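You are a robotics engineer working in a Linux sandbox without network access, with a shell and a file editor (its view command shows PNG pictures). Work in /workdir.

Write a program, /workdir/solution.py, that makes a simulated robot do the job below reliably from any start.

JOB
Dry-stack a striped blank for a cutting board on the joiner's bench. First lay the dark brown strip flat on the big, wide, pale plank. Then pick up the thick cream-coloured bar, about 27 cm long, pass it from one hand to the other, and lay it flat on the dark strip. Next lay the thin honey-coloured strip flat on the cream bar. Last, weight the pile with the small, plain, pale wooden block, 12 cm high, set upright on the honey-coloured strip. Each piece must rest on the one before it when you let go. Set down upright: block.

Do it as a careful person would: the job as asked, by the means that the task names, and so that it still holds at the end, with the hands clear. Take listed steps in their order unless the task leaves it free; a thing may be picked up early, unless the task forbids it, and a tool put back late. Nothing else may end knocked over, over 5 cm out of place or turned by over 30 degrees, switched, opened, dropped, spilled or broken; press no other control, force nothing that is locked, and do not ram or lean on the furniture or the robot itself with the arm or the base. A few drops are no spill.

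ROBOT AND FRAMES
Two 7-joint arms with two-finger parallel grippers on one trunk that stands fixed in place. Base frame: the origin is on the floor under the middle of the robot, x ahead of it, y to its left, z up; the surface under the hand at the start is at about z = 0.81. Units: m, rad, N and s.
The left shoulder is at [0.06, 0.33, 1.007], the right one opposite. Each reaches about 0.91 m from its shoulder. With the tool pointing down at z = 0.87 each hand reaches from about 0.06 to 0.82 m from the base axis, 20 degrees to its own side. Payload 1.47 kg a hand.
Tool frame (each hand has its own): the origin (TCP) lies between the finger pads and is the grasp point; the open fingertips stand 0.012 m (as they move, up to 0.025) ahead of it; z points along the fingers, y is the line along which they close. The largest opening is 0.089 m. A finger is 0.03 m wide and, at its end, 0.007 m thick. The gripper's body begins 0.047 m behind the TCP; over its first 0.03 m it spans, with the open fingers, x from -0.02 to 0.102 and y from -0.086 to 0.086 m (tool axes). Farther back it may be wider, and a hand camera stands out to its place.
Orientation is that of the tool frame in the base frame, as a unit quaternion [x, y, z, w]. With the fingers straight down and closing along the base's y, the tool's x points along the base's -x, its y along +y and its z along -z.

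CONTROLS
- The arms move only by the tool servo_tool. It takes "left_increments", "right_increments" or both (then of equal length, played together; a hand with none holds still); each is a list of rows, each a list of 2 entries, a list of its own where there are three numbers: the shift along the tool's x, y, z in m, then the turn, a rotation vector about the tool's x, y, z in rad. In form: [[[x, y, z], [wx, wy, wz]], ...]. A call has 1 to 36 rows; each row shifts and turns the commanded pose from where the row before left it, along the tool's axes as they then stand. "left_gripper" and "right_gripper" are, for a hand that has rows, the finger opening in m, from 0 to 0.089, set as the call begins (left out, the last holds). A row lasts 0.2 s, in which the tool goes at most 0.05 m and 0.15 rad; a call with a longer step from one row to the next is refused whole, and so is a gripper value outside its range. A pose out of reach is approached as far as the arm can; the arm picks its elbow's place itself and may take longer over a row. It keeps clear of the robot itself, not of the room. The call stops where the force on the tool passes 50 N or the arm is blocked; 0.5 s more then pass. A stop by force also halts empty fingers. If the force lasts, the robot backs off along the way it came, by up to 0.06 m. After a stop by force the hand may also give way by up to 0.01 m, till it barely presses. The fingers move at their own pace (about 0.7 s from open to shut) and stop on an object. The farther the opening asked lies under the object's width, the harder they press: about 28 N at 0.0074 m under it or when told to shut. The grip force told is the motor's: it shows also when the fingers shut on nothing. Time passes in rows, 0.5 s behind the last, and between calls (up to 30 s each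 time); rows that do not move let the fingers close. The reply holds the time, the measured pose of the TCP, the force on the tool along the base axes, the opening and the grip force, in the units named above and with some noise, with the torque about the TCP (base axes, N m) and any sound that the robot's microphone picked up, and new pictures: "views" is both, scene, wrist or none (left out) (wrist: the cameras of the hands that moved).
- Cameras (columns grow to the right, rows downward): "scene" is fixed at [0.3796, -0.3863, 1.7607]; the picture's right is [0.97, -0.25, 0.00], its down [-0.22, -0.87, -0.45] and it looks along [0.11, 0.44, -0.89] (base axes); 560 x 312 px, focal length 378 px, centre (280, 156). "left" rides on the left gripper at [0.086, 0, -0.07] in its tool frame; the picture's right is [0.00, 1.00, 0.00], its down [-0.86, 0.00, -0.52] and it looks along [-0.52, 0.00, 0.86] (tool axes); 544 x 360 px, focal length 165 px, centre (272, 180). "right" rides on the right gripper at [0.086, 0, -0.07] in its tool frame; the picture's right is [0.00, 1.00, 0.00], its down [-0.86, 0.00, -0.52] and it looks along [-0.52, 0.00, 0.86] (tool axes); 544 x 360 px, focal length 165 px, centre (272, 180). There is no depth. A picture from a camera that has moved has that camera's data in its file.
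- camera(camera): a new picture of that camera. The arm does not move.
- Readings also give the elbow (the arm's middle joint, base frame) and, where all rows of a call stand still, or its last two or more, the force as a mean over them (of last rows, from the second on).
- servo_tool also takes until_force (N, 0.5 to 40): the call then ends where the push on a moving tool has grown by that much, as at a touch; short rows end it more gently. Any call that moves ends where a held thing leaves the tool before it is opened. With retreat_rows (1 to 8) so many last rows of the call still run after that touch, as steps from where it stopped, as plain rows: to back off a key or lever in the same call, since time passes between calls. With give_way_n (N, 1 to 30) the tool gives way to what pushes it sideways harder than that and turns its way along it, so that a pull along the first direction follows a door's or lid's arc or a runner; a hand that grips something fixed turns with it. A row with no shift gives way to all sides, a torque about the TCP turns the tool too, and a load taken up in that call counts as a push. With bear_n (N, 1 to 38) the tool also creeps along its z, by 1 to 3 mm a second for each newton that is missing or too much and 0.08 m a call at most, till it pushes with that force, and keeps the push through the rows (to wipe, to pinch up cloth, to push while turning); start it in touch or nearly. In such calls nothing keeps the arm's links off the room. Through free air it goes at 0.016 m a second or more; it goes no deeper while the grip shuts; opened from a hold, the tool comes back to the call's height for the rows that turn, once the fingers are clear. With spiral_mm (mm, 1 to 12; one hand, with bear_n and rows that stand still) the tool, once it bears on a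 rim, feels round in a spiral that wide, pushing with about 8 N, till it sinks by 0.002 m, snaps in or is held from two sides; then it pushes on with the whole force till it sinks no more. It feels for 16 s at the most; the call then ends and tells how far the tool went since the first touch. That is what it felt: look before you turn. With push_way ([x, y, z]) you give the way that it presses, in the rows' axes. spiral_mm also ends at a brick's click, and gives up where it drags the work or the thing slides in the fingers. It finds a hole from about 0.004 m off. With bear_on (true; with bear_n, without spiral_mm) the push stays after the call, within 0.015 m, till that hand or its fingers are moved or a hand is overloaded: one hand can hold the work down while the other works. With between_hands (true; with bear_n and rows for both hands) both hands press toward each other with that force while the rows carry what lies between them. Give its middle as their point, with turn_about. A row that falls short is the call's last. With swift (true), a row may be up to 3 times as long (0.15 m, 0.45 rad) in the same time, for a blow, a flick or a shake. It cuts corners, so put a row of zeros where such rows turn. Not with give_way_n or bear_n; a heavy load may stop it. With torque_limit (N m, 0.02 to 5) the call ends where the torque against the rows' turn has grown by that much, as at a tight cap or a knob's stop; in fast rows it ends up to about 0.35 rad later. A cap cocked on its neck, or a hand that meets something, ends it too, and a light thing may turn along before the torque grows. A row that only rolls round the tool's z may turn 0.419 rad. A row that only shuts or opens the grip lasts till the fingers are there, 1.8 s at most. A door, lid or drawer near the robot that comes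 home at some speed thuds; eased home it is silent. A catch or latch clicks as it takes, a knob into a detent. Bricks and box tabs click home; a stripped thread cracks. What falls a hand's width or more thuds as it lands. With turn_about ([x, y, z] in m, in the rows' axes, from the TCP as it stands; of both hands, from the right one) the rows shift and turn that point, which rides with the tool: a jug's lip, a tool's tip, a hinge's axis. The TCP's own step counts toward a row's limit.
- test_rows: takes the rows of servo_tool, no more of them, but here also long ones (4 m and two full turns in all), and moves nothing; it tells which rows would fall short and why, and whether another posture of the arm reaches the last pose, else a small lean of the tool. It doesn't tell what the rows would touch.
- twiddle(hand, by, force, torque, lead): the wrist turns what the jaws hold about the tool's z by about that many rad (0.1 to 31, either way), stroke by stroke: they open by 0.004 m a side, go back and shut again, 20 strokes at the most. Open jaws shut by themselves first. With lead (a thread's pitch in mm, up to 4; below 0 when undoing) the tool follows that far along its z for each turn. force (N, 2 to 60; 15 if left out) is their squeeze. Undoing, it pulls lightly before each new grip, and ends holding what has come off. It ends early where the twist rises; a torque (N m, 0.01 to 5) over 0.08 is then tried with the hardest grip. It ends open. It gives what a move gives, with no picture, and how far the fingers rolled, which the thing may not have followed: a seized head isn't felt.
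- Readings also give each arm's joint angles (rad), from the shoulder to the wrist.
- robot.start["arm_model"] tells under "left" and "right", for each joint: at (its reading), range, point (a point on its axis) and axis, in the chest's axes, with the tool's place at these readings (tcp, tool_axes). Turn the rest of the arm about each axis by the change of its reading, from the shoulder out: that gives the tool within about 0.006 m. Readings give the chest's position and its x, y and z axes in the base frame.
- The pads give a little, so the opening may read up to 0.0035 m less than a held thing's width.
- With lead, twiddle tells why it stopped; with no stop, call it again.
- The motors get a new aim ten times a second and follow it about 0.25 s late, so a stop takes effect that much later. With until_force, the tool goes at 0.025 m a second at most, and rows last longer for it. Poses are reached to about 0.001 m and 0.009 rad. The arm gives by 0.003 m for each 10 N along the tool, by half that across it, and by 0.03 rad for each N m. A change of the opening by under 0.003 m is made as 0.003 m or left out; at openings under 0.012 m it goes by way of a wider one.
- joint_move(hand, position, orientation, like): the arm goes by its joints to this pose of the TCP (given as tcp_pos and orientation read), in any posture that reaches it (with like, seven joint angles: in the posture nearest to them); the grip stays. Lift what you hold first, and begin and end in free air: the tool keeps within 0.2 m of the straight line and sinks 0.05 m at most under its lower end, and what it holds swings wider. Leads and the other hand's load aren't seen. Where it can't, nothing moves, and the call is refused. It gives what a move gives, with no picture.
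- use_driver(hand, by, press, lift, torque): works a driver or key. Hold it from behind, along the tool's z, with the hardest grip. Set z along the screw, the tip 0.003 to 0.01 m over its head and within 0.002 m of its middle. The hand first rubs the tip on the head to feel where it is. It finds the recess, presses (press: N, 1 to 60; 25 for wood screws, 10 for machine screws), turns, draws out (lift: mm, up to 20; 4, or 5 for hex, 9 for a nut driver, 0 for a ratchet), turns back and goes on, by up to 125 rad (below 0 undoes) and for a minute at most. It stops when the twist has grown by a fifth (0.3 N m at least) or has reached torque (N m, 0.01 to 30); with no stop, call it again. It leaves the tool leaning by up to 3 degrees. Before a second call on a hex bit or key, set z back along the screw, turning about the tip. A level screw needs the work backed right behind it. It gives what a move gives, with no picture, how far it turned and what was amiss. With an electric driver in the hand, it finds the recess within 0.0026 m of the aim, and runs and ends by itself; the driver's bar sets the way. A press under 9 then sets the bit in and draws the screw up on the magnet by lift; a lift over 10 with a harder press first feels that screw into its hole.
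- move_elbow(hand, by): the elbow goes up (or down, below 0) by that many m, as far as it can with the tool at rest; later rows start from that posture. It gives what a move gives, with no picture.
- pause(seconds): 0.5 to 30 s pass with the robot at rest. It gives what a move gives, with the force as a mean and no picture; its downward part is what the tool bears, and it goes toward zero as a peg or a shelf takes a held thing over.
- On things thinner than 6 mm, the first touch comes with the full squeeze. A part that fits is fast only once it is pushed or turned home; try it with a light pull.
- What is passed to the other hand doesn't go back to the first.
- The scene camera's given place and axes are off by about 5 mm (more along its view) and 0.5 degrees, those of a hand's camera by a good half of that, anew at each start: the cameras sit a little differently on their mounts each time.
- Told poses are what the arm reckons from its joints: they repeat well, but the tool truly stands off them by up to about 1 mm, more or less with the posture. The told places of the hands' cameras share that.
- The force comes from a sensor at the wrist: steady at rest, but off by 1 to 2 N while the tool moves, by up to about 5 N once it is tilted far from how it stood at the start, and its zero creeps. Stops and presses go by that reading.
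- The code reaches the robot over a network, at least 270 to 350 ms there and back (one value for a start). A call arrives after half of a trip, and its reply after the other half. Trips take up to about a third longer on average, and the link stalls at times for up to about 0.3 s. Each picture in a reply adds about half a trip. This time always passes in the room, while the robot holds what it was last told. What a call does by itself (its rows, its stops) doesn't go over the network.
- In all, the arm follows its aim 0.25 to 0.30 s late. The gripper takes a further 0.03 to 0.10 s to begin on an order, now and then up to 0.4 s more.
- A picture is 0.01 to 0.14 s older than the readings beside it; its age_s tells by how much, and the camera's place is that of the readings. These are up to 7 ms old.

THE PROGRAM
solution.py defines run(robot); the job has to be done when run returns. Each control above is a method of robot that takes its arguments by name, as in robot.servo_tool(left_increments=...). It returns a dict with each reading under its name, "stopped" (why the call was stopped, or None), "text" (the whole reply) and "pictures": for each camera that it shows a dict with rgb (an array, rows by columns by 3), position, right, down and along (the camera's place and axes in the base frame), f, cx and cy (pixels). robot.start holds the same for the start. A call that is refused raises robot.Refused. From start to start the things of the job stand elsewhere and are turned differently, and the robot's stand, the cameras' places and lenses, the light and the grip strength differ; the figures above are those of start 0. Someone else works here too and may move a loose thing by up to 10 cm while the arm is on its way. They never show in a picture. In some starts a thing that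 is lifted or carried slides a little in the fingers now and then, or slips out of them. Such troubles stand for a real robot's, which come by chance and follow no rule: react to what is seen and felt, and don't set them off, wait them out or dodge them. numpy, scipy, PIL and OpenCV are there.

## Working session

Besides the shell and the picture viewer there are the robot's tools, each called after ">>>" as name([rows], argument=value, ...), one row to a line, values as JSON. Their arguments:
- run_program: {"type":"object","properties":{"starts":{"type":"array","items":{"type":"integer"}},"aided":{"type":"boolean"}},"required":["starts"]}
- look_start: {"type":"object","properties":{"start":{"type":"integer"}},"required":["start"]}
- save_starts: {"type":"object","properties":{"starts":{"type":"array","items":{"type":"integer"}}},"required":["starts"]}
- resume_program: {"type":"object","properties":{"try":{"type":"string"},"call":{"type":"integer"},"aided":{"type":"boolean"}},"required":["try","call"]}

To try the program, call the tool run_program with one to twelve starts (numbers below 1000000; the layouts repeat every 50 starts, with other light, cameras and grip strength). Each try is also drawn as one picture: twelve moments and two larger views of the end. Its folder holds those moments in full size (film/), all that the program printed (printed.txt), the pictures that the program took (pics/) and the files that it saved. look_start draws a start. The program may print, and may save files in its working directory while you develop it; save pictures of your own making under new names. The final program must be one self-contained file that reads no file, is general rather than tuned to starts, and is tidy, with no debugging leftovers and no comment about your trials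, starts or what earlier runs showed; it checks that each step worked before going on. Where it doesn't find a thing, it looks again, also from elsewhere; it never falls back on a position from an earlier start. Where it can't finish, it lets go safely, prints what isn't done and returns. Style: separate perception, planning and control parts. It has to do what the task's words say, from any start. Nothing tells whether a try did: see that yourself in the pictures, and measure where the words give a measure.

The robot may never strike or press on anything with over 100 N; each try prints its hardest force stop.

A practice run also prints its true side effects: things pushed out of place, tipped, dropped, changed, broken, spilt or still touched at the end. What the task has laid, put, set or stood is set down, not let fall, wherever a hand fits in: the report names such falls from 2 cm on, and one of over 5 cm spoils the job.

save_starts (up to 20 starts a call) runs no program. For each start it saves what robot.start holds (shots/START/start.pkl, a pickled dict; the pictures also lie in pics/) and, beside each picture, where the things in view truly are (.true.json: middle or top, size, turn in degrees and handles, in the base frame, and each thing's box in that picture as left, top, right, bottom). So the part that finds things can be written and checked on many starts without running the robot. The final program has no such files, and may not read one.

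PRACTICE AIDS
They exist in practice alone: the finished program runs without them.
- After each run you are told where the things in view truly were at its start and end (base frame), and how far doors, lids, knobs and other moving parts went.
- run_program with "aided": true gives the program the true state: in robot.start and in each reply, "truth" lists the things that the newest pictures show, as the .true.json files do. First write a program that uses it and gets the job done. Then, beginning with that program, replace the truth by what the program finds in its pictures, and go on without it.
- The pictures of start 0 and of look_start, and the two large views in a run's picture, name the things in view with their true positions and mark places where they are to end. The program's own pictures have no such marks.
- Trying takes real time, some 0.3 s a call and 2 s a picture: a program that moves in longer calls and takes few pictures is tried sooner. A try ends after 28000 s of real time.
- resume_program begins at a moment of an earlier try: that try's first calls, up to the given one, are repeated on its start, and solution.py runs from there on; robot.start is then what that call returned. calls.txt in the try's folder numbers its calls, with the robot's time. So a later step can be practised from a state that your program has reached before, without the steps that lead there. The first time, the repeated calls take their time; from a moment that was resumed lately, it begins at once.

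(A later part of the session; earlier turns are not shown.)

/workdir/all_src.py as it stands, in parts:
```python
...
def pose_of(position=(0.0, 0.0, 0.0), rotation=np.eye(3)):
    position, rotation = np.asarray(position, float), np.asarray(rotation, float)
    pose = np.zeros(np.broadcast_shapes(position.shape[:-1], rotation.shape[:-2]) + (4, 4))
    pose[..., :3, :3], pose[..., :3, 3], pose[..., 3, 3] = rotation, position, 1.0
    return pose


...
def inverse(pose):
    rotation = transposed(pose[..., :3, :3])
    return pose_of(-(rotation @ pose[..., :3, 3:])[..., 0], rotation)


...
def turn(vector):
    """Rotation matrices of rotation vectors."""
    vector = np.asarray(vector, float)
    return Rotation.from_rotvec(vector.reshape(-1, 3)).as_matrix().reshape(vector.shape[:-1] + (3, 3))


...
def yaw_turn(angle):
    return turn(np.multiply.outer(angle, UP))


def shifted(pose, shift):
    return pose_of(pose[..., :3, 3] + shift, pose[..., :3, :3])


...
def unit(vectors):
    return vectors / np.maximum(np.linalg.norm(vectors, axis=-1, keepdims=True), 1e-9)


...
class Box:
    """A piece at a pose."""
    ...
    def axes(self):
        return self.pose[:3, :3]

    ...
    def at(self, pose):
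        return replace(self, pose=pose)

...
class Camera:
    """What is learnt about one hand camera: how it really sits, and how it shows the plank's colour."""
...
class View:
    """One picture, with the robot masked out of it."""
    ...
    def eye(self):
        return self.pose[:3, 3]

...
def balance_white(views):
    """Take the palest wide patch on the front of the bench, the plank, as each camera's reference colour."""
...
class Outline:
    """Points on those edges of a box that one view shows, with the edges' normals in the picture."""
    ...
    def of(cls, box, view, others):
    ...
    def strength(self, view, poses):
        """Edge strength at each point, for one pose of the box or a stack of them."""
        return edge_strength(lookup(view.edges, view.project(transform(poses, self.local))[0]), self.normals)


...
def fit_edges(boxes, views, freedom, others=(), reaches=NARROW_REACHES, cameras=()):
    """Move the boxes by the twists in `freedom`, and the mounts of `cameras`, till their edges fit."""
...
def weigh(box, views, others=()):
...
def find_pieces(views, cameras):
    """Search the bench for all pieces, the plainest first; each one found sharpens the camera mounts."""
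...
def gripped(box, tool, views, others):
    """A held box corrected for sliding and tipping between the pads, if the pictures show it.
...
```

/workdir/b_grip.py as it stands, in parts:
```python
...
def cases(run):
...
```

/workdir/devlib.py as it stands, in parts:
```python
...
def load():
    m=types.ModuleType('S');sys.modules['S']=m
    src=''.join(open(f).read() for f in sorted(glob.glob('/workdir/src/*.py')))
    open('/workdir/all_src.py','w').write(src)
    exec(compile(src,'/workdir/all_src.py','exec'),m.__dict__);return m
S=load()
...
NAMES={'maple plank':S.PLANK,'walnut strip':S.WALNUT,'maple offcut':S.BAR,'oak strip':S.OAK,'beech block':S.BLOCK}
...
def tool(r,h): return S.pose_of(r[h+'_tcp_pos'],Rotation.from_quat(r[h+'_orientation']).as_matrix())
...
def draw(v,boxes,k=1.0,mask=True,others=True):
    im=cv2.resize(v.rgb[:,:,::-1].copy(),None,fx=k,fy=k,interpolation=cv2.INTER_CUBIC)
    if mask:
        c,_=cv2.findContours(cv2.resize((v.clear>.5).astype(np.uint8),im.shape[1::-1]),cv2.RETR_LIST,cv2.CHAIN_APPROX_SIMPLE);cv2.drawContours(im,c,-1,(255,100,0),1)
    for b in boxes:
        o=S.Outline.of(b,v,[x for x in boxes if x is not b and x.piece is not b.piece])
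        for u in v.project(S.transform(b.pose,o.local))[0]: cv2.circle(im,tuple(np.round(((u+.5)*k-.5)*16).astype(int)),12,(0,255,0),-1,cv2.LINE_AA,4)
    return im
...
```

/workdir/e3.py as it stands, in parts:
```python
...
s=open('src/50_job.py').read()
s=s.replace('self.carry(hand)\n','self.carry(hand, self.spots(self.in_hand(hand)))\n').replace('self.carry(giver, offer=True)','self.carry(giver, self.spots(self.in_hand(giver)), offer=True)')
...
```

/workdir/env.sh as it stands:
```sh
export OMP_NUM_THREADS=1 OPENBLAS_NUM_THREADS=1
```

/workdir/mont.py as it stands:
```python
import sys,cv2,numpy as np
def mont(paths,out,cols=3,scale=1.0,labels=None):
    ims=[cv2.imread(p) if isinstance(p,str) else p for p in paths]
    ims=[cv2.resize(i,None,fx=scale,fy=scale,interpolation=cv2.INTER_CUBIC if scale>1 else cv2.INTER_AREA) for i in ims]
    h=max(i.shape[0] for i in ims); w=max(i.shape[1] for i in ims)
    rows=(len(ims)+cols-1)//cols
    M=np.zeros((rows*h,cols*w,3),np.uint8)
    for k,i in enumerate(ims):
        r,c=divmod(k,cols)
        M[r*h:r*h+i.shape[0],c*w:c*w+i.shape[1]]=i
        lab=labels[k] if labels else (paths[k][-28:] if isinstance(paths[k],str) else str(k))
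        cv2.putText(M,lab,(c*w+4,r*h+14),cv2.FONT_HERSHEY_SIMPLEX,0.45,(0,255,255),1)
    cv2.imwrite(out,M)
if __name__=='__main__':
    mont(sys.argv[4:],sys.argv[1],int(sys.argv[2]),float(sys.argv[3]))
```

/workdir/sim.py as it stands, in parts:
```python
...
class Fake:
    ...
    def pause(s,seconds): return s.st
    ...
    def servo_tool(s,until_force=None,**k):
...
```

View /workdir/v/a.png

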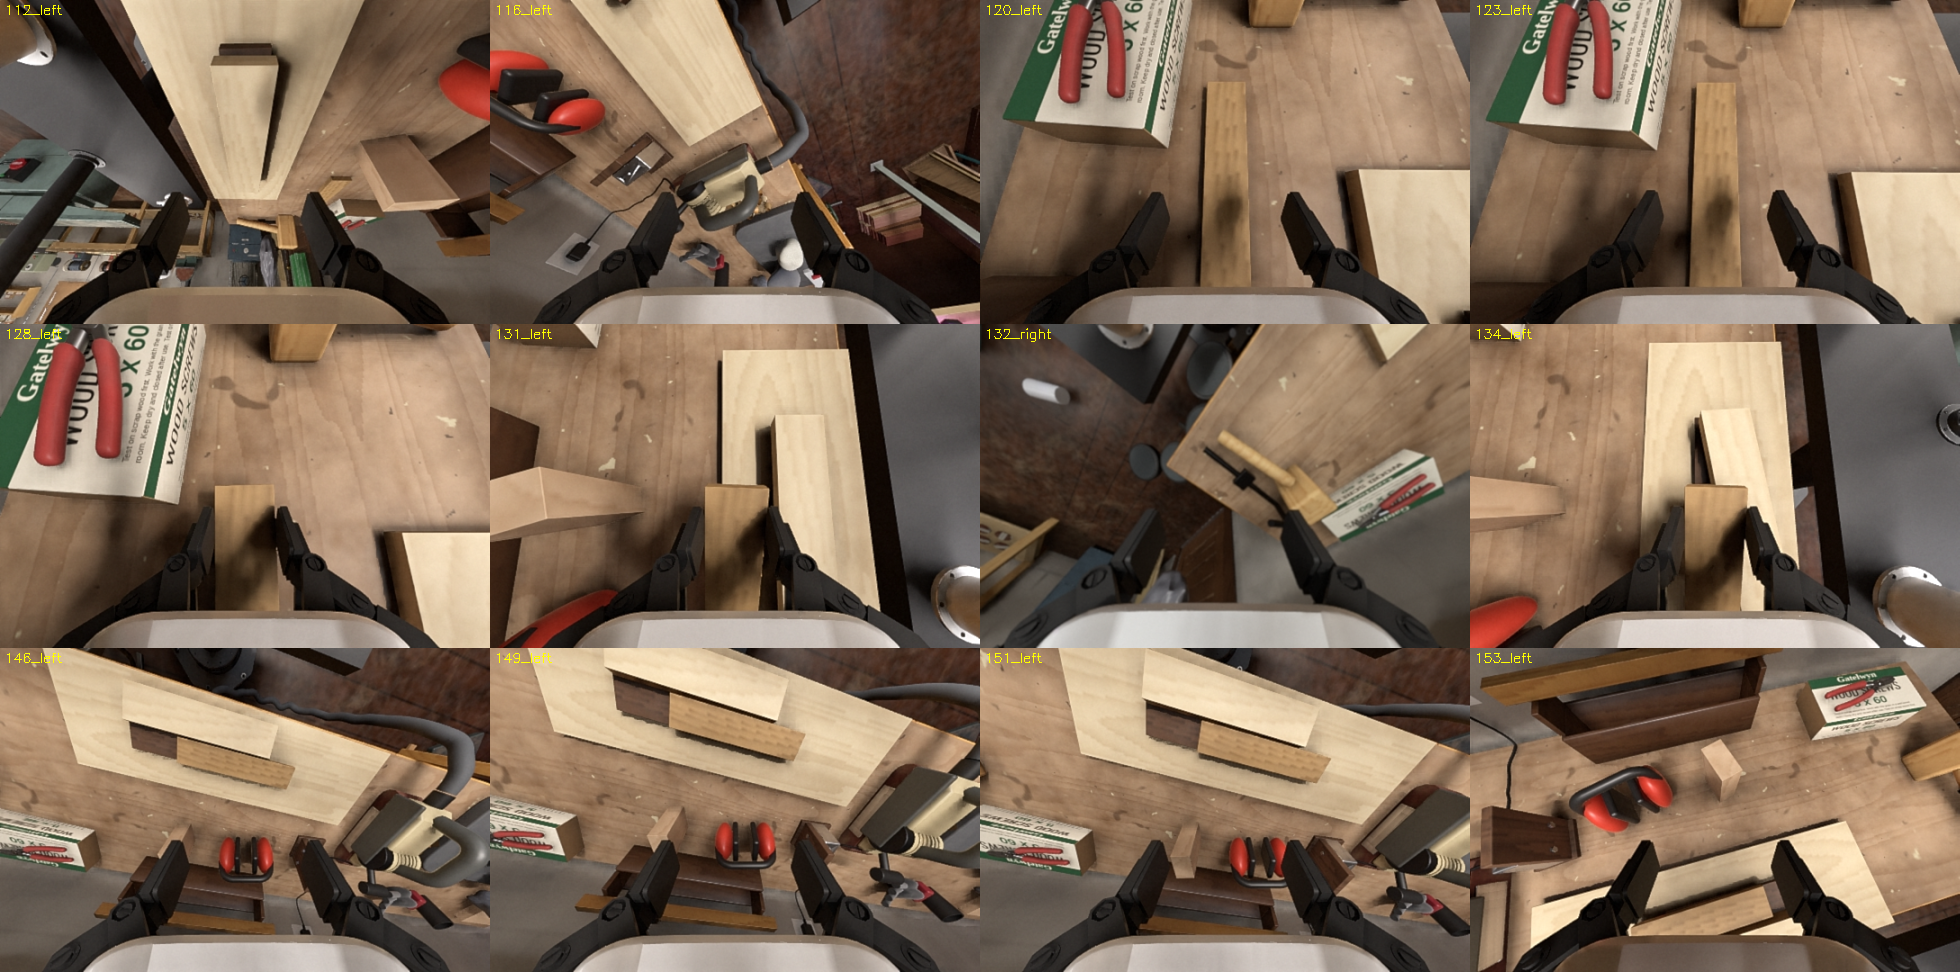

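```bash
cd /workdir && . ./env.sh && cat t_tq.py | head -30; cat b_grip.py | head -50; cat > b_tq.py <<'EOF'
"""Offset of a lifted piece from torque."""
from devlib import *
import re
P={p.name:p for p in S.PILE}
out=[]
for run in sorted(r[5:] for r in glob.glob('runs/0*') if r[5:8] in ('018','019','020','021')):
    L=pickle.load(open(f'runs/{run}/log.pkl','rb'))
    for i,(n,k,r) in enumerate(L):
        if n!='servo_tool' or 'until_force' not in k or i+3>=len(L): continue
        h='left' if 'left_increments' in k else 'right'
        n1,k1,r1=L[i+1];n2,k2,r2=L[i+2];n3,k3,r3=L[i+3]
        if n1!='servo_tool' or k1.get(h+'_gripper',1)>0.046 or n2!='servo_tool' or h+'_increments' not in k2 or n3!='camera' or r2[h+'_grasp_force']<10: continue
        T=tool(r2,h);tb=[t for t in r3['truth'] if t['name'] in NAMES and t['name']!='maple plank']
        if not tb: continue
        t=min(tb,key=lambda t:np.linalg.norm(t['centre']-T[:3,3]))
        d=np.array(t['centre'])-T[:3,3]
        if np.linalg.norm(d)>.13: continue
        g=lambda r,s:np.array(r[h+s])
        y=T[:3,1]
        lever=np.cross(d,[0,0,-1])@y
        out.append((run,i,t['name'],lever,(g(r2,'_ft_torque')-g(r,'_ft_torque'))@y,(g(r3,'_ft_torque')-g(r,'_ft_torque'))@y if h+'_ft_torque' in r3 else np.nan,(g(r2,'_contact_force')-g(r,'_contact_force'))[2],t.get('tilt',0)))
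for name in ('walnut strip','maple offcut','oak strip','beech block'):
    a=np.array([x[3:] for x in out if x[2]==name],float)
    k=(a[:,0]@a[:,1])/(a[:,0]@a[:,0])
    print(name,len(a),'slope %.2f'%k,'dF %.2f+-%.2f'%(a[:,3].mean(),a[:,3].std()),'resid',np.round(np.percentile(np.abs(a[:,1]+a[:,3].mean()*a[:,0]),[50,90,100]),3),'cam',np.round(np.percentile(np.abs(a[:,2]+a[:,3].mean()*a[:,0]),[50,90,100]),3))
print([ (x[0],x[1],x[2],round(x[3],3),round(x[4],3),x[7]) for x in out if abs(x[3])>.055])
EOF
python3 b_tq.py
```

```text
from devlib import *
np.set_printoptions(precision=3,suppress=True,linewidth=200)
for run in ['006_start16','008_start3','008_start9','008_start14','008_start22']:
    L=pickle.load(open(f'runs/{run}/log.pkl','rb'));T={}
    for i,(nm,k,r) in enumerate(L):
        for t in r.get('truth') or []: T[t['name']]=t
        if nm!='servo_tool': continue
        for h in S.HANDS:
            if k.get(h+'_gripper',1)<0.05 and len(k[h+'_increments'])==1 and i+1<len(L) and L[i+1][0]=='servo_tool' and h+'_increments' in L[i+1][1]:
                a,b=[x[2] for x in L[:i] if x[0]=='servo_tool'][-1],L[i+1][2];tb=true_boxes(T.values());P=tool(r,h)
                piece=min(S.PILE[1:],key=lambda p:tb[p].distance(P[None,:3,3])[0])
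                dF=np.subtract(b[h+'_contact_force'],a[h+'_contact_force']);dT=np.subtract(b[h+'_ft_torque'],a[h+'_ft_torque'])
                print(run,i,piece.name,'dF',dF,'dT',dT,'lever',np.array([dT[1],-dT[0]])/-dF[2],'true',(tb[piece].centre-P[:3,3])[:2],np.array(a[h+'_ft_torque']))
"""All logged grip checks: belief from the nearest snapshot; compare gripped() variants."""
from t_close import *
import re,os
P={p.name:p for p in S.PILE}
def cases(run):
    L,V,cams=calibrated(run);SN=pickle.load(open(f'runs/{run}/snap.pkl','rb'))
    for line in open(f'runs/{run}/dev.txt'):
        m=re.match(r'(\d+) check_grip (\w+) (.*)',line)
        if not m: continue
        n,h=int(m[1]),m[2];ids=[];k=n
        while k in V: ids.insert(0,k);k-=1
        ids=ids[-2:]
        if not ids: continue
        vs=[V[i]() for i in ids];r=vs[-1].state
        c=[s for s in SN if h in s['held']]
        before=[s for s in c if s['i']<n and not any(L[j][0]=='servo_tool' and h+'_gripper' in L[j][1] for j in range(s['i']+1,n))]
        after=[s for s in c if s['i']>=n]
        if not before and not after: continue
        s=before[-1] if before else after[0]
        name,g=s['held'][h];t=tool(r,h);box=S.Box(P[name],t@S.inverse(g['pose']))
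        oth=[S.Box(P[a],x) for a,x in s['boxes'].items() if a!=name]
        th=[x for v in vs for x in v.things if NAMES.get(x['name']) is P[name]]
        yield n,h,box,t,vs,oth,(th[-1] if th else None),m[3]
if __name__=='__main__':
    for run in sys.argv[1:]:
        for n,h,box,t,vs,oth,th,txt in cases(run):
            if th is None or np.linalg.norm(box.centre-th['centre'])>.06: continue
            b,e=S.gripped(box,t,vs,oth)
            print(run,n,h[0],box.piece.name,len(vs),'| new %.2f err(%.1f %.1f %.1f) tilt %.1f/%s'%(e.score,*(b.centre-th['centre'])*1e3,np.degrees(b.tilt),th.get('tilt')),'| was',txt,flush=True)
walnut strip 52 slope 1.28 dF -1.42+-0.23 resid [0.018 0.062 0.098] cam [nan nan nan]
maple offcut 56 slope 2.40 dF -2.59+-0.22 resid [0.027 0.063 0.118] cam [nan nan nan]
oak strip 59 slope 0.95 dF -1.36+-0.18 resid [0.017 0.048 0.102] cam [nan nan nan]
beech block 33 slope 0.89 dF -2.53+-0.25 resid [0.028 0.068 0.109] cam [nan nan nan]
[('018_start201', 185, 'maple offcut', np.float64(0.063), np.float64(0.2), 0), ('019_start216', 101, 'oak strip', np.float64(-0.064), np.float64(-0.063), 0), ('019_start221', 78, 'walnut strip', np.float64(-0.065), np.float64(-0.081), 0), ('019_start221', 103, 'maple offcut', np.float64(0.064), np.float64(0.17), 0), ('019_start224', 140, 'maple offcut', np.float64(0.065), np.float64(0.173), 0), ('020_start231', 59, 'maple offcut', np.float64(0.064), np.float64(0.1), 0), ('020_start232', 139, 'oak strip', np.float64(-0.084), np.float64(-0.08), 0), ('020_start237', 35, 'walnut strip', np.float64(0.069), np.float64(0.08), 0), ('021_start234', 59, 'maple offcut', np.float64(0.066), np.float64(0.19), 0), ('021_start239', 78, 'walnut strip', np.float64(0.079), np.float64(0.149), 0), ('021_start250', 65, 'maple offcut', np.float64(0.064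), np.float64(0.14), 0), ('021_start252', 97, 'maple offcut', np.float64(0.065), np.float64(0.17), 0), ('021_start257', 102, 'maple offcut', np.float64(0.065), np.float64(0.207), 0)]
```

```bash
cd /workdir && . ./env.sh && cat > b_len.py <<'EOF'
"""Can the looks at a held strip tell a lengthwise offset?"""
from b_grip import *
out=[]
for run in sys.argv[2:]:
    seen=collections.Counter() if 0 else {}
    prev=None
    for n,h,box,t,vs,oth,th,txt in cases(run):
        if th is None or box.piece is S.BLOCK: continue
        first=prev is None or prev[0]!=box.piece or n-prev[1]>30
        prev=(box.piece,n)
        if np.linalg.norm(box.centre-th['centre'])>.1: continue
        b=S.gripped(box,t,vs,oth)
        along=b.axes[:,0];off=(np.array(th['centre'])-b.centre)@along
        true=b.at(S.shifted(b.pose,off*along))
        shifts=np.arange(-0.11,0.1101,0.001)
        poses=S.shifted(true.pose,shifts[:,None]*along)
        prof=np.zeros((2,len(shifts)));cnt=np.zeros((2,len(shifts)))
        for j in range(0,len(shifts)):
            c=true.at(poses[j])
            for v in vs:
                o=S.Outline.of(c,v,oth);s=o.strength(v,c.pose)
                for e,sg in enumerate((-1,1)):
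                    m=(o.follows!=0)&(np.sign(o.local[:,0])==sg);prof[e,j]+=s[m].sum();cnt[e,j]+=m.sum()
        ev=[S.weigh(true.at(p),vs,oth) for p in poses[::5]]
        out.append(dict(run=run,n=n,piece=box.piece.name,first=first,nv=len(vs),off=off,prof=prof,cnt=cnt,ev=np.array([(e.edges,e.tint,e.seen) for e in ev]),grasp=(S.inverse(true.pose)@t)))
    pickle.dump(out,open(f'v/len{sys.argv[1]}.pkl','wb'))
EOF
R=$(ls runs | grep -E '^0(20|21)_'); time (python3 b_len.py 0 $(echo "$R" | head -12) & python3 b_len.py 1 $(echo "$R" | tail -12); wait) 2>&1 | tail
```

```text
Still running in the background as job /tmp/bash_jobs.1000/41fc4aef7687 (pid 11500).
```

```bash
cd /workdir && cat /tmp/bash_jobs.1000/41fc4aef7687/std*; cat > x_len.py <<'EOF'
import pickle,numpy as np
o=pickle.load(open('/workdir/v/len0.pkl','rb'))+pickle.load(open('/workdir/v/len1.pkl','rb'))
sh=np.arange(-0.11,0.1101,0.001)
print(len(o))
for first in (True,False):
  for name in ('dark strip','cream bar','honey strip'):
    A=[x for x in o if x['piece']==name and x['first']==first]
    res=[]
    for x in A:
        e=x['ev'];sc=e[:,0]*np.minimum(1,.3+e[:,1])*np.minimum(1,.5+e[:,2]);s5=sh[::5]
        tot=x['prof'].sum(0);near=np.abs(sh)<=.012;far=np.abs(sh)>=.03
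        res.append((tot[near].max(),tot[far].max(),x['cnt'][:,110].sum(),e[np.abs(s5)<=.011,0].max(),e[np.abs(s5)>=.03,0].max(),x['prof'][:,near].max(1).sum()))
    r=np.array(res)
    print('first' if first else 'later',name,len(A),'true end sum',np.round(np.percentile(r[:,0],[0,10,50]),1),'rival',np.round(np.percentile(r[:,1],[50,90,100]),1),'rival>true %.2f'%(r[:,1]>r[:,0]).mean(),'rival>1.5true+1 %.2f'%(r[:,1]>1.5*r[:,0]+1).mean(),'pts',np.percentile(r[:,2],[0,10,50]))
EOF
python3 x_len.py
```

```text
real	10m49.995s
user	14m1.962s
sys	0m17.311s
307
first dark strip 26 true end sum [0.  0.  0.1] rival [2.2 3.9 6.3] rival>true 0.73 rival>1.5true+1 0.62 pts [0. 0. 0.]
first cream bar 28 true end sum [0.  2.3 6.6] rival [6.  6.5 7. ] rival>true 0.36 rival>1.5true+1 0.14 pts [ 0.   7.  18.5]
first honey strip 30 true end sum [0.  3.1 3.7] rival [1.6 3.9 4.7] rival>true 0.10 rival>1.5true+1 0.03 pts [0. 6. 6.]
later dark strip 48 true end sum [0.  0.  5.3] rival [1.7 3.3 6.7] rival>true 0.33 rival>1.5true+1 0.33 pts [0.  0.  8.5]
later cream bar 125 true end sum [ 0.   1.8 10.4] rival [ 5.4  7.7 11.9] rival>true 0.31 rival>1.5true+1 0.13 pts [ 0.  7. 25.]
later honey strip 50 true end sum [2.7 3.6 4.6] rival [1.4 5.2 6.3] rival>true 0.06 rival>1.5true+1 0.00 pts [6. 6. 6.]
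```

```bash
cd /workdir && . ./env.sh && cat > x_tq.py <<'EOF'
from devlib import *
np.set_printoptions(precision=3,suppress=True,linewidth=200)
for run in ['021_start250','021_start256','020_start232']:
    L=pickle.load(open(f'runs/{run}/log.pkl','rb'))
    R=[(i,n,k,r) for i,(n,k,r) in enumerate(L) if n=='servo_tool']
    # left hand at rest while the right one works
    A=[r for i,n,k,r in R if 17<i<45 and 'right_increments' in k]
    F=np.array([r['left_contact_force'] for r in A]);T=np.array([r['left_ft_torque'] for r in A])
    print(run,len(A),'F',F.mean(0),F.std(0),'T',T.mean(0),T.std(0),'corr',np.corrcoef(F[:,0],T[:,1])[0,1],np.corrcoef(F[:,1],T[:,0])[0,1])
L=pickle.load(open(f'runs/020_start232/log.pkl','rb'))
for i in range(133,152):
    n,k,r=L[i]
    if n=='servo_tool': print(i,len(k['right_increments']),r['right_contact_force'],r['right_ft_torque'],r['right_opening'],r['right_grasp_force'])
print(L[140][2]['text'])
print(L[142][2].keys())
EOF
python3 x_tq.py
```

```text
021_start250 13 F [0.3   0.215 0.154] [0.13  0.257 0.093] T [-0.028  0.045  0.004] [0.039 0.024 0.006] corr 0.946145844695725 -0.9830980829045688
021_start256 15 F [0.053 0.067 0.1  ] [0.131 0.13  0.115] T [-0.009  0.019 -0.009] [0.02  0.023 0.006] corr 0.9608654375964145 -0.9440407372000618
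020_start232 15 F [0.167 0.073 0.033] [0.181 0.112 0.178] T [-0.02   0.021 -0.001] [0.02  0.025 0.006] corr 0.9605152584433342 -0.8751257454917752
133 14 [0.1, -0.2, 0.7] [-0.04, 0.01, 0.0] 0.0885 0.1
135 1 [0.0, 0.0, 0.2] [-0.01, 0.0, 0.0] 0.0837 0.1
136 3 [0.1, -0.1, 0.4] [-0.02, 0.01, 0.0] 0.0837 0.0
138 3 [-0.2, 0.1, 0.2] [-0.03, -0.02, -0.02] 0.0837 0.0
139 15 [0.0, 0.0, 0.4] [-0.04, 0.0, -0.01] 0.0837 0.2
140 1 [0.1, 0.0, 0.4] [-0.01, 0.02, -0.04] 0.0501 24.9
141 7 [0.0, 0.1, -1.1] [-0.12, 0.0, -0.01] 0.0501 25.3
143 17 [-0.1, -0.1, -1.1] [-0.1, -0.01, -0.02] 0.0501 25.1
146 9 [0.2, -0.1, -0.8] [-0.13, 0.03, 0.01] 0.0501 24.4
148 4 [0.0, 0.1, -1.0] [-0.14, 0.0, -0.01] 0.0501 24.5
149 28 [0.4, 0.4, 0.9] [-0.03, 0.01, 0.0] 0.0501 25.3
150 1 [0.1, 0.2, 0.3] [-0.05, 0.02, 0.01] 0.0843 0.0
151 8 [0.0, 0.1, 0.1] [-0.02, 0.0, -0.01] 0.0843 0.0
time_s: 322.3
left_tcp_pos: [0.3602, 0.5599, 1.1003]
left_orientation: [-0.499, 0.867, 0.0, 0.0]
left_contact_force: [0.1, -0.4, 0.0]
left_mean force: [0.18, -0.37, 0.0]
left_ft_torque: [0.06, 0.02, 0.0]
left_opening: 0.0885
left_grasp_force: 0.0
left_joint angles: [0.351, -0.506, -0.752, 1.979, -0.337, 1.548, -2.423]
left_elbow: [-0.029, 0.401, 1.2819]
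right_tcp_pos: [0.5927, -0.1087, 0.84]
right_orientation: [0.686, 0.665, 0.211, -0.206]
right_contact_force: [0.1, 0.0, 0.4]
right_mean force: [0.04, 0.01, 0.41]
right_ft_torque: [-0.01, 0.02, -0.04]
right_opening: 0.0501
right_grasp_force: 24.9
right_joint angles: [0.799, 0.555, -0.677, 1.881, 1.159, 1.042, -2.07]
right_elbow: [0.216, -0.217, 1.2339]
right joints allow a turn about the tool's z of: [5.061, -1.047]
chest position: [0.0, -0.0, 1.007]
chest axes: [[1.0, 0.0, 0.0], [0.0, 1.0, 0.0], [0.0, 0.0, 1.0]]
dict_keys(['stopped', 'text', 'taken', 'truth', 'pictures'])
```

```bash
cd /workdir && . ./env.sh && cat > b_tq2.py <<'EOF'
from devlib import *
import os
np.set_printoptions(precision=3,suppress=True,linewidth=200)
if not os.path.exists('v/tq.pkl'):
  out=[]
  for run in sorted(r[5:] for r in glob.glob('runs/0*') if r[5:8] in ('015','016','018','019','020','021')):
    L=pickle.load(open(f'runs/{run}/log.pkl','rb'))
    for i,(n,k,r) in enumerate(L):
        if n!='servo_tool' or 'until_force' not in k or i+3>=len(L): continue
        h='left' if 'left_increments' in k else 'right'
        n1,k1,r1=L[i+1];n2,k2,r2=L[i+2];n3,k3,r3=L[i+3]
        if n1!='servo_tool' or k1.get(h+'_gripper',1)>0.046 or n2!='servo_tool' or h+'_increments' not in k2 or n3!='camera' or r2[h+'_grasp_force']<10: continue
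        T=tool(r2,h);tb=[t for t in r3['truth'] if t['name'] in NAMES and t['name']!='maple plank']
        if not tb: continue
        t=min(tb,key=lambda t:np.linalg.norm(t['centre']-T[:3,3]))
        d=np.array(t['centre'])-T[:3,3]
        if np.linalg.norm(d)>.13: continue
        g=lambda r:np.array(r[h+'_contact_force']+r[h+'_ft_torque'])
        pre=[x[2] for x in L[:i] if x[0]=='servo_tool'][-1]
        out.append(dict(run=run,i=i,name=t['name'],T=T,d=d,pre=g(pre),at=g(r),shut=g(r1),up=g(r2),tilt=t.get('tilt',0),grip=r2[h+'_grasp_force']))
  pickle.dump(out,open('v/tq.pkl','wb'))
out=pickle.load(open('v/tq.pkl','rb'))
for name in ('walnut strip','maple offcut','oak strip','beech block'):
  A=[x for x in out if x['name']==name]
  for ref in ('at','pre'):
    D=np.array([x['up']-x[ref] for x in A]);T=np.array([x['T'] for x in A]);d=np.array([x['d'] for x in A])
    y,z=T[:,:3,1],T[:,:3,2]
    best=[]
    for Lz in np.arange(.1,.24,.005):
        ts=((D[:,3:]+np.cross(Lz*z,D[:,:3]))*y).sum(1);lev=(np.cross(Lz*z+d,[0,0,-1])*y).sum(1)
        W=ts@lev/(lev@lev);r=ts/W-lev;r2=ts/-D[:,2]-lev
        best.append((r.std(),Lz,W,np.percentile(np.abs(r),[50,90,100]),np.percentile(np.abs(r2),[50,90,100])))
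    print(name,ref,len(A),'dFz %.2f'%D[:,2].mean(),*min(best,key=lambda b:b[0])[1:])
print(np.percentile([x['grip'] for x in out],[0,10,50,100]))
print(sorted([(x['tilt'],x['run'],x['i'],x['name'],round(float(np.linalg.norm(x['d'][:2])),3),x['grip']) for x in out],reverse=True)[:8])
EOF
python3 b_tq2.py
```

```text
walnut strip at 78 dFz -1.40 0.14500000000000005 1.2362840875304442 [0.007 0.013 0.021] [0.007 0.014 0.026]
walnut strip pre 78 dFz -1.40 0.14500000000000005 1.2405309394026376 [0.004 0.011 0.019] [0.005 0.013 0.021]
maple offcut at 89 dFz -2.57 0.12500000000000003 2.4200818031611826 [0.003 0.009 0.031] [0.006 0.015 0.026]
maple offcut pre 89 dFz -2.58 0.13500000000000004 2.4227829994997294 [0.003 0.009 0.026] [0.007 0.016 0.046]
oak strip at 85 dFz -1.38 0.14500000000000005 1.2305013041914235 [0.006 0.013 0.022] [0.007 0.022 0.048]
oak strip pre 85 dFz -1.36 0.14000000000000004 1.2037627677634153 [0.006 0.013 0.017] [0.01  0.023 0.06 ]
beech block at 54 dFz -2.57 0.1 2.246573267528079 [0.003 0.01  0.045] [0.007 0.017 0.044]
beech block pre 54 dFz -2.52 0.12000000000000002 2.3414500205554365 [0.004 0.009 0.035] [0.005 0.017 0.043]
[19.6 23.5 27.7 28.8]
[(90, '016_start35', 390, 'beech block', 0.001, 24.4), (90, '016_start32', 377, 'beech block', 0.021, 27.6), (90, '016_start32', 331, 'beech block', 0.002, 27.8), (27, '018_start208', 308, 'beech block', 0.012, 27.3), (9, '018_start201', 252, 'maple offcut', 0.001, 20.9), (8, '016_start36', 120, 'walnut strip', 0.005, 28.3), (3, '016_start103', 100, 'maple offcut', 0.03, 27.8), (1, '016_start33', 217, 'beech block', 0.013, 28.1)]
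```

```bash
cd /workdir && cp solution.py v/final_022.py && cat > solution.py <<'EOF'
def run(robot):
    r = robot.start
    for t in r.get("truth") or []:
        if t["name"] in ("maple offcut", "oak strip", "walnut strip"):
            print({k: v for k, v in t.items() if k != "box"})
    r = robot.servo_tool(left_increments=[[[0, 0, 0], [0, 0, 0]]] * 4)
    print({k: v for k, v in r.items() if k.startswith("left")})
    r = robot.pause(seconds=1.0)
    print({k: v for k, v in r.items() if k.startswith("left") and ("force" in k or "torque" in k)})
EOF
```

```text
(no output)
```

>>> resume_program(try="022_start47", call=106, aided=true)

```text
start 47: the program ran to its end; ended at 291 s after 2 calls; force stops 0; side effects: oak strip is still touched; oak strip doesn't lie flat; picture: runs/023_start47/film.png
truly, at the start (base frame, m): walnut strip middle [0.407, -0.137, 0.817], turned -2.0 degrees; maple plank middle [0.395, 0.237, 0.82], turned -90.0 degrees; maple offcut middle [0.43, -0.241, 0.821], turned 0.0 degrees; oak strip middle [0.64, -0.091, 0.817], turned -90.0 degrees; beech block middle [0.649, 0.15, 0.87], turned 106.0 degrees; joiner mallet middle [0.474, -0.357, 0.875], turned -90.0 degrees; bench holdfast middle [0.476, -0.431, 0.879], turned -90.0 degrees; pliers middle [0.763, -0.233, 0.878], turned -82.0 degrees; long pine plank middle [0.77, 0.2, 1.202], turned -90.0 degrees; ear muffs middle [0.65, 0.339, 0.878], turned -75.0 degrees; screw carton middle [0.77, -0.251, 0.84], turned -94.0 degrees
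truly, at the end (base frame, m): walnut strip middle [0.398, 0.177, 0.837], turned -90.0 degrees; maple plank middle [0.395, 0.237, 0.82], turned -90.0 degrees; maple offcut middle [0.397, 0.176, 0.855], turned 90.0 degrees; oak strip middle [0.482, 0.249, 0.877], turned -93.0 degrees; beech block middle [0.649, 0.15, 0.87], turned 106.0 degrees; ear muffs middle [0.65, 0.339, 0.878], turned -75.0 degrees; joiner mallet middle [0.474, -0.357, 0.875], turned -90.0 degrees; bench holdfast middle [0.476, -0.431, 0.879], turned -90.0 degrees; wooden tool tote middle [0.84, 0.23, 0.895], turned -90.0 degrees; dowel jig middle [0.61, 0.534, 0.875], turned -85.0 degrees; long pine plank middle [0.77, 0.2, 1.202], turned -90.0 degrees
{'name': 'walnut strip', 'centre': [0.398, 0.177, 0.837], 'size': [0.28, 0.05, 0.014], 'yaw': -90.0, 'tilt': 0, 'foot_top_z': [0.83, 0.844]}
{'name': 'maple offcut', 'centre': [0.397, 0.176, 0.855], 'size': [0.27, 0.06, 0.022], 'yaw': 90.0, 'tilt': 0, 'foot_top_z': [0.844, 0.866]}
{'name': 'oak strip', 'centre': [0.482, 0.249, 0.877], 'size': [0.24, 0.05, 0.014], 'yaw': -93.0, 'tilt': 19, 'foot_top_z': [0.83, 0.924]}
{'left_tcp_pos': [0.4772, 0.1778, 0.9286], 'left_orientation': [-0.663, 0.672, -0.232, -0.235], 'left_contact_force': [-0.3, -0.7, -0.1], 'left_mean force': [-0.45, -0.83, -0.13], 'left_ft_torque': [0.13, -0.03, 0.0], 'left_opening': 0.0507, 'left_grasp_force': 27.1, 'left_joint angles': [0.428, -0.052, -0.356, 2.318, 0.805, 1.002, -2.007], 'left_elbow': [0.098, 0.3332, 1.3019], "left joints allow a turn about the tool's z of": [1.047, -5.061]}
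{'left_contact_force': [-0.4, -0.8, -0.2], 'left_mean force': [-0.42, -0.72, -0.24], 'left_ft_torque': [0.14, -0.05, -0.01], 'left_grasp_force': 28.9}
```

>>> resume_program(try="022_start47", call=104, aided=true)

```text
start 47: the program ran to its end; ended at 285 s after 2 calls; force stops 0; side effects: oak strip is still touched; oak strip doesn't lie flat; picture: runs/024_start47/film.png
truly, at the start (base frame, m): walnut strip middle [0.407, -0.137, 0.817], turned -2.0 degrees; maple plank middle [0.395, 0.237, 0.82], turned -90.0 degrees; maple offcut middle [0.43, -0.241, 0.821], turned 0.0 degrees; oak strip middle [0.64, -0.091, 0.817], turned -90.0 degrees; beech block middle [0.649, 0.15, 0.87], turned 106.0 degrees; joiner mallet middle [0.474, -0.357, 0.875], turned -90.0 degrees; bench holdfast middle [0.476, -0.431, 0.879], turned -90.0 degrees; pliers middle [0.763, -0.233, 0.878], turned -82.0 degrees; long pine plank middle [0.77, 0.2, 1.202], turned -90.0 degrees; ear muffs middle [0.65, 0.339, 0.878], turned -75.0 degrees; screw carton middle [0.77, -0.251, 0.84], turned -94.0 degrees
truly, at the end (base frame, m): walnut strip middle [0.399, 0.177, 0.837], turned -90.0 degrees; maple plank middle [0.395, 0.237, 0.82], turned -90.0 degrees; maple offcut middle [0.397, 0.176, 0.855], turned 90.0 degrees; oak strip middle [0.638, -0.016, 0.832], turned -89.0 degrees; beech block middle [0.649, 0.15, 0.87], turned 106.0 degrees; pliers middle [0.763, -0.233, 0.878], turned -82.0 degrees; screw carton middle [0.77, -0.251, 0.84], turned -94.0 degrees; joiner mallet middle [0.474, -0.357, 0.875], turned -90.0 degrees; bench holdfast middle [0.476, -0.431, 0.879], turned -90.0 degrees; ear muffs middle [0.65, 0.339, 0.878], turned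 -75.0 degrees
{'name': 'walnut strip', 'centre': [0.399, 0.177, 0.837], 'size': [0.28, 0.05, 0.014], 'yaw': -90.0, 'tilt': 0, 'foot_top_z': [0.83, 0.844]}
{'name': 'maple offcut', 'centre': [0.397, 0.176, 0.855], 'size': [0.27, 0.06, 0.022], 'yaw': 90.0, 'tilt': 0, 'foot_top_z': [0.844, 0.866]}
{'name': 'oak strip', 'centre': [0.638, -0.016, 0.832], 'size': [0.24, 0.05, 0.014], 'yaw': -89.0, 'tilt': 7, 'foot_top_z': [0.81, 0.854]}
{'left_tcp_pos': [0.6402, -0.09, 0.8649], 'left_orientation': [-0.655, 0.657, -0.264, -0.266], 'left_contact_force': [-0.5, -1.2, 0.1], 'left_mean force': [-0.41, -1.15, 0.11], 'left_ft_torque': [0.19, -0.09, 0.01], 'left_opening': 0.0504, 'left_grasp_force': 27.9, 'left_joint angles': [0.576, 0.777, -0.157, 1.395, 1.091, 0.904, -1.775], 'left_elbow': [0.268, 0.2052, 1.18], "left joints allow a turn about the tool's z of": [2.269, -4.887]}
{'left_contact_force': [-0.5, -0.9, 0.0], 'left_mean force': [-0.43, -1.03, 0.06], 'left_ft_torque': [0.16, -0.08, 0.02], 'left_grasp_force': 28.5}
```

>>> resume_program(try="022_start47", call=99, aided=true)

```text
start 47: the program ran to its end; ended at 275 s after 2 calls; force stops 0; side effects: none; picture: runs/025_start47/film.png
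truly, at the start (base frame, m): walnut strip middle [0.407, -0.137, 0.817], turned -2.0 degrees; maple plank middle [0.395, 0.237, 0.82], turned -90.0 degrees; maple offcut middle [0.43, -0.241, 0.821], turned 0.0 degrees; oak strip middle [0.64, -0.091, 0.817], turned -90.0 degrees; beech block middle [0.649, 0.15, 0.87], turned 106.0 degrees; joiner mallet middle [0.474, -0.357, 0.875], turned -90.0 degrees; bench holdfast middle [0.476, -0.431, 0.879], turned -90.0 degrees; pliers middle [0.763, -0.233, 0.878], turned -82.0 degrees; long pine plank middle [0.77, 0.2, 1.202], turned -90.0 degrees; ear muffs middle [0.65, 0.339, 0.878], turned -75.0 degrees; screw carton middle [0.77, -0.251, 0.84], turned -94.0 degrees
truly, at the end (base frame, m): walnut strip middle [0.399, 0.177, 0.837], turned -90.0 degrees; maple plank middle [0.395, 0.237, 0.82], turned -90.0 degrees; maple offcut middle [0.397, 0.176, 0.855], turned 90.0 degrees; oak strip middle [0.64, -0.091, 0.817], turned -90.0 degrees; beech block middle [0.649, 0.15, 0.87], turned 106.0 degrees; pliers middle [0.763, -0.233, 0.878], turned -82.0 degrees; screw carton middle [0.77, -0.251, 0.84], turned -94.0 degrees; joiner mallet middle [0.474, -0.357, 0.875], turned -90.0 degrees; bench holdfast middle [0.476, -0.431, 0.879], turned -90.0 degrees; wooden tool tote middle [0.84, 0.23, 0.895], turned -90.0 degrees; ear muffs middle [0.65, 0.339, 0.878], turned -75.0 degrees; long pine plank middle [0.77, 0.2, 1.202], turned -90.0 degrees
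{'name': 'walnut strip', 'centre': [0.399, 0.177, 0.837], 'size': [0.28, 0.05, 0.014], 'yaw': -90.0, 'tilt': 0, 'foot_top_z': [0.83, 0.844]}
{'name': 'maple offcut', 'centre': [0.397, 0.176, 0.855], 'size': [0.27, 0.06, 0.022], 'yaw': 90.0, 'tilt': 0, 'foot_top_z': [0.844, 0.866]}
{'name': 'oak strip', 'centre': [0.64, -0.091, 0.817], 'size': [0.24, 0.05, 0.014], 'yaw': -90.0, 'tilt': 0, 'foot_top_z': [0.81, 0.824]}
{'left_tcp_pos': [0.6405, -0.0518, 0.8788], 'left_orientation': [0.658, -0.654, 0.265, 0.265], 'left_contact_force': [-0.6, -0.8, 1.2], 'left_mean force': [-0.58, -0.77, 1.07], 'left_ft_torque': [0.2, -0.08, 0.02], 'left_opening': 0.0837, 'left_grasp_force': 0.0, 'left_joint angles': [0.552, 0.7, -0.192, 1.482, 1.1, 0.944, -1.82], 'left_elbow': [0.26, 0.2192, 1.1979], "left joints allow a turn about the tool's z of": [1.222, -4.887]}
{'left_contact_force': [-0.6, -0.8, 0.9], 'left_mean force': [-0.57, -0.76, 1.04], 'left_ft_torque': [0.17, -0.09, 0.03], 'left_grasp_force': 0.1}
```

```bash
cd /workdir && cp v/final_022.py solution.py && . ./env.sh && cat runs/022_start47/pics/128_left.json | head -40; cat > pv.py <<'EOF'
"""Views from the saved pictures of a run without a log."""
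from devlib import *
import json,os
def pic_views(run):
    cams={h:S.Camera() for h in S.HANDS};files={int(os.path.basename(f).split('_')[0]):f for f in glob.glob(f'runs/{run}/pics/*.png') if not os.path.basename(f).startswith('000')}
    look=S.unit(np.array([-0.5150,0,0.8572]));R=np.column_stack([(0,1,0),np.cross(look,(0,1,0)),look]);mount=S.pose_of((0.086,0,-0.07),R)
    def view(i,opening=.089):
        f=files[i];h=f[:-4].split('_')[-1];d=json.load(open(f[:-4]+'.json'));d=d.get('camera',d) if isinstance(d.get('camera'),dict) else d
        d['rgb']=cv2.imread(f)[:,:,::-1].copy()
        told=S.pose_of(d['position'],Rotation.from_matrix(np.column_stack([d[a] for a in('right','down','along')])).as_matrix())
        t=told@S.inverse(mount);v=S.View(cams[h],d,t,opening,[]);v.rgb=d['rgb'];v.tool=t;return v
    idx=sorted(files);first=[view(i) for i in idx[:12]];f=f'runs/{run}/cal2.pkl'
    if not os.path.exists(f):
        b=S.find_pieces(first,list(cams.values()));pickle.dump(([c.mount for c in cams.values()],[x.pose for x in b]),open(f,'wb'))
    M,P=pickle.load(open(f,'rb'))
    for c,m in zip(cams.values(),M): c.mount=m
    S.balance_white(first)
    return view,idx,{p:S.Box(p,x) for p,x in zip(S.PILE,P)}
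def flat(p,c,yaw): return S.Box(p,S.pose_of(c,S.yaw_turn(np.radians(yaw))))
def say(b): return '%s %s yaw %.0f tilt %.1f'%(b.piece.name,np.round(b.centre,3),np.degrees(np.arctan2(b.axes[1,0],b.axes[0,0])),np.degrees(b.tilt))
EOF
```

```text
{"position": [0.6406, -0.1033, 0.9755], "right": [-1.0, 0.0017, 0.0003], "down": [0.0016, 0.9748, -0.2229], "along": [-0.0006, -0.2229, -0.9748], "f": 165.2, "cx": 272.0, "cy": 180.0, "age_s": 0.022}
```

```bash
cd /workdir && . ./env.sh && cat > x_47.py <<'EOF'
from pv import *
from mont import mont
view,idx,B=pic_views('022_start47')
print(*map(say,B.values()),sep='\n')
pile=[B[S.PLANK],flat(S.WALNUT,(.398,.177,.837),-90),flat(S.BAR,(.397,.176,.855),90),B[S.BLOCK]]
v=view(128,.0504);print(v.tool[:3,3])
belief=flat(S.OAK,(.640,-.091,.843),-90);g=S.inverse(belief.pose)@v.tool
T=[]
for i in (128,131,134):
    v=view(i,.0504);b=S.Box(S.OAK,v.tool@S.inverse(g));r=S.gripped(b,v.tool,[v],pile)
    print(i,say(b),S.weigh(b,[v],pile),'->',say(r),S.weigh(r,[v],pile))
    T.append(draw(v,[b],1.2));T.append(draw(v,[r],1.2))
    pv_=v.tool[:3,3];ac=v.tool[:3,1]
    res=[]
    for s in (-.1,-.075,-.05,-.025,0,.025,.05,.075,.1):
        best=None
        for tip in 0.08*np.arange(-5,6):
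            c=b.at(S.pose_of(pv_,S.turn(tip*ac))@S.shifted(b.pose,-pv_+s*b.axes[:,0]))
            fr=np.kron(np.eye(2),[ac,c.axes[:,0],np.cross(ac,c.axes[:,0])])*np.array([[0.002,.01,0.01,.15,0.02,0.02]]).T
            f,=S.fit_edges([c],[v],fr,pile);e=S.weigh(f,[v],pile)
            if best is None or e.edges>best[0]: best=(e.edges,e.tint,f)
        print('   ',s,'%.2f t%.2f'%best[:2],say(best[2]))
mont(T,'v/a.png',2,1.0)
EOF
python3 x_47.py
```

```text
plank [0.395 0.236 0.82 ] yaw 90 tilt 0.0
dark strip [ 0.407 -0.136  0.817] yaw 178 tilt 0.0
cream bar [ 0.431 -0.241  0.821] yaw -0 tilt 0.0
honey strip [ 0.64  -0.09   0.817] yaw 90 tilt 0.0
block [0.649 0.151 0.87 ] yaw 17 tilt 0.0
[ 0.64059379 -0.08982676  0.86543424]
128 honey strip [ 0.64  -0.091  0.843] yaw -90 tilt 0.0 Evidence(edges=np.float64(0.1718153701103917), tint=np.float32(0.1765232), seen=np.float64(0.4393939393939394)) -> honey strip [ 0.64  -0.094  0.838] yaw -89 tilt 5.4 Evidence(edges=np.float64(0.26974254760335314), tint=np.float32(0.16758478), seen=np.float64(0.5))
    -0.1 0.29 t0.12 honey strip [0.639 0.006 0.833] yaw -90 tilt 3.3
    -0.075 0.53 t0.14 honey strip [ 0.639 -0.016  0.83 ] yaw -89 tilt 8.3
    -0.05 0.28 t0.29 honey strip [ 0.639 -0.047  0.834] yaw -89 tilt 9.1
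    -0.025 0.23 t0.19 honey strip [ 0.64  -0.08   0.839] yaw -89 tilt 10.3
    0 0.27 t0.18 honey strip [ 0.64  -0.087  0.839] yaw -89 tilt 5.2
    0.025 0.24 t0.16 honey strip [ 0.64 -0.11  0.84] yaw -89 tilt 3.4
    0.05 0.22 t0.12 honey strip [ 0.64  -0.145  0.854] yaw -90 tilt 12.3
    0.075 0.21 t0.12 honey strip [ 0.64  -0.164  0.847] yaw -89 tilt 5.8
    0.1 0.22 t0.18 honey strip [ 0.642 -0.19   0.873] yaw -89 tilt 22.5
131 honey strip [0.477 0.179 0.907] yaw -91 tilt 5.5 Evidence(edges=np.float64(0.0567633523372805), tint=np.float32(0.28121677), seen=np.float64(0.4393939393939394)) -> honey strip [0.477 0.179 0.907] yaw -91 tilt 5.5 Evidence(edges=np.float64(0.0567633523372805), tint=np.float32(0.28121677), seen=np.float64(0.4393939393939394))
    -0.1 0.23 t0.21 honey strip [0.477 0.275 0.906] yaw -91 tilt 2.0
    -0.075 0.45 t0.27 honey strip [0.476 0.255 0.902] yaw -91 tilt 6.7
    -0.05 0.31 t0.40 honey strip [0.479 0.218 0.888] yaw -93 tilt 19.2
    -0.025 0.30 t0.29 honey strip [0.478 0.2   0.895] yaw -93 tilt 20.7
    0 0.32 t0.26 honey strip [0.477 0.166 0.907] yaw -92 tilt 20.8
    0.025 0.30 t0.20 honey strip [0.476 0.147 0.915] yaw -93 tilt 20.9
    0.05 0.29 t0.19 honey strip [0.478 0.126 0.9  ] yaw -90 tilt 3.5
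    0.075 0.27 t0.24 honey strip [0.476 0.124 0.866] yaw -91 tilt 18.6
    0.1 0.28 t0.23 honey strip [0.476 0.099 0.857] yaw -91 tilt 18.9
134 honey strip [0.398 0.179 0.897] yaw -91 tilt 5.7 Evidence(edges=np.float64(0.15268930156405913), tint=np.float32(0.28086433), seen=np.float64(0.4393939393939394)) -> honey strip [0.397 0.179 0.896] yaw -92 tilt 5.4 Evidence(edges=np.float64(0.2617838667663409), tint=np.float32(0.26419598), seen=np.float64(0.45454545454545453))
    -0.1 0.29 t0.16 honey strip [0.401 0.282 0.899] yaw -91 tilt 12.0
    -0.075 0.44 t0.32 honey strip [0.402 0.253 0.876] yaw -91 tilt 8.7
    -0.05 0.26 t0.43 honey strip [0.401 0.216 0.879] yaw -92 tilt 17.4
    -0.025 0.31 t0.28 honey strip [0.4   0.193 0.885] yaw -93 tilt 12.5
    0 0.27 t0.28 honey strip [0.399 0.179 0.882] yaw -93 tilt 1.8
    0.025 0.34 t0.19 honey strip [0.398 0.144 0.895] yaw -92 tilt 12.0
    0.05 0.33 t0.20 honey strip [0.398 0.128 0.891] yaw -92 tilt 6.7
    0.075 0.23 t0.19 honey strip [0.395 0.097 0.889] yaw -91 tilt 4.8
    0.1 0.24 t0.15 honey strip [0.395 0.081 0.884] yaw -91 tilt 8.4
```

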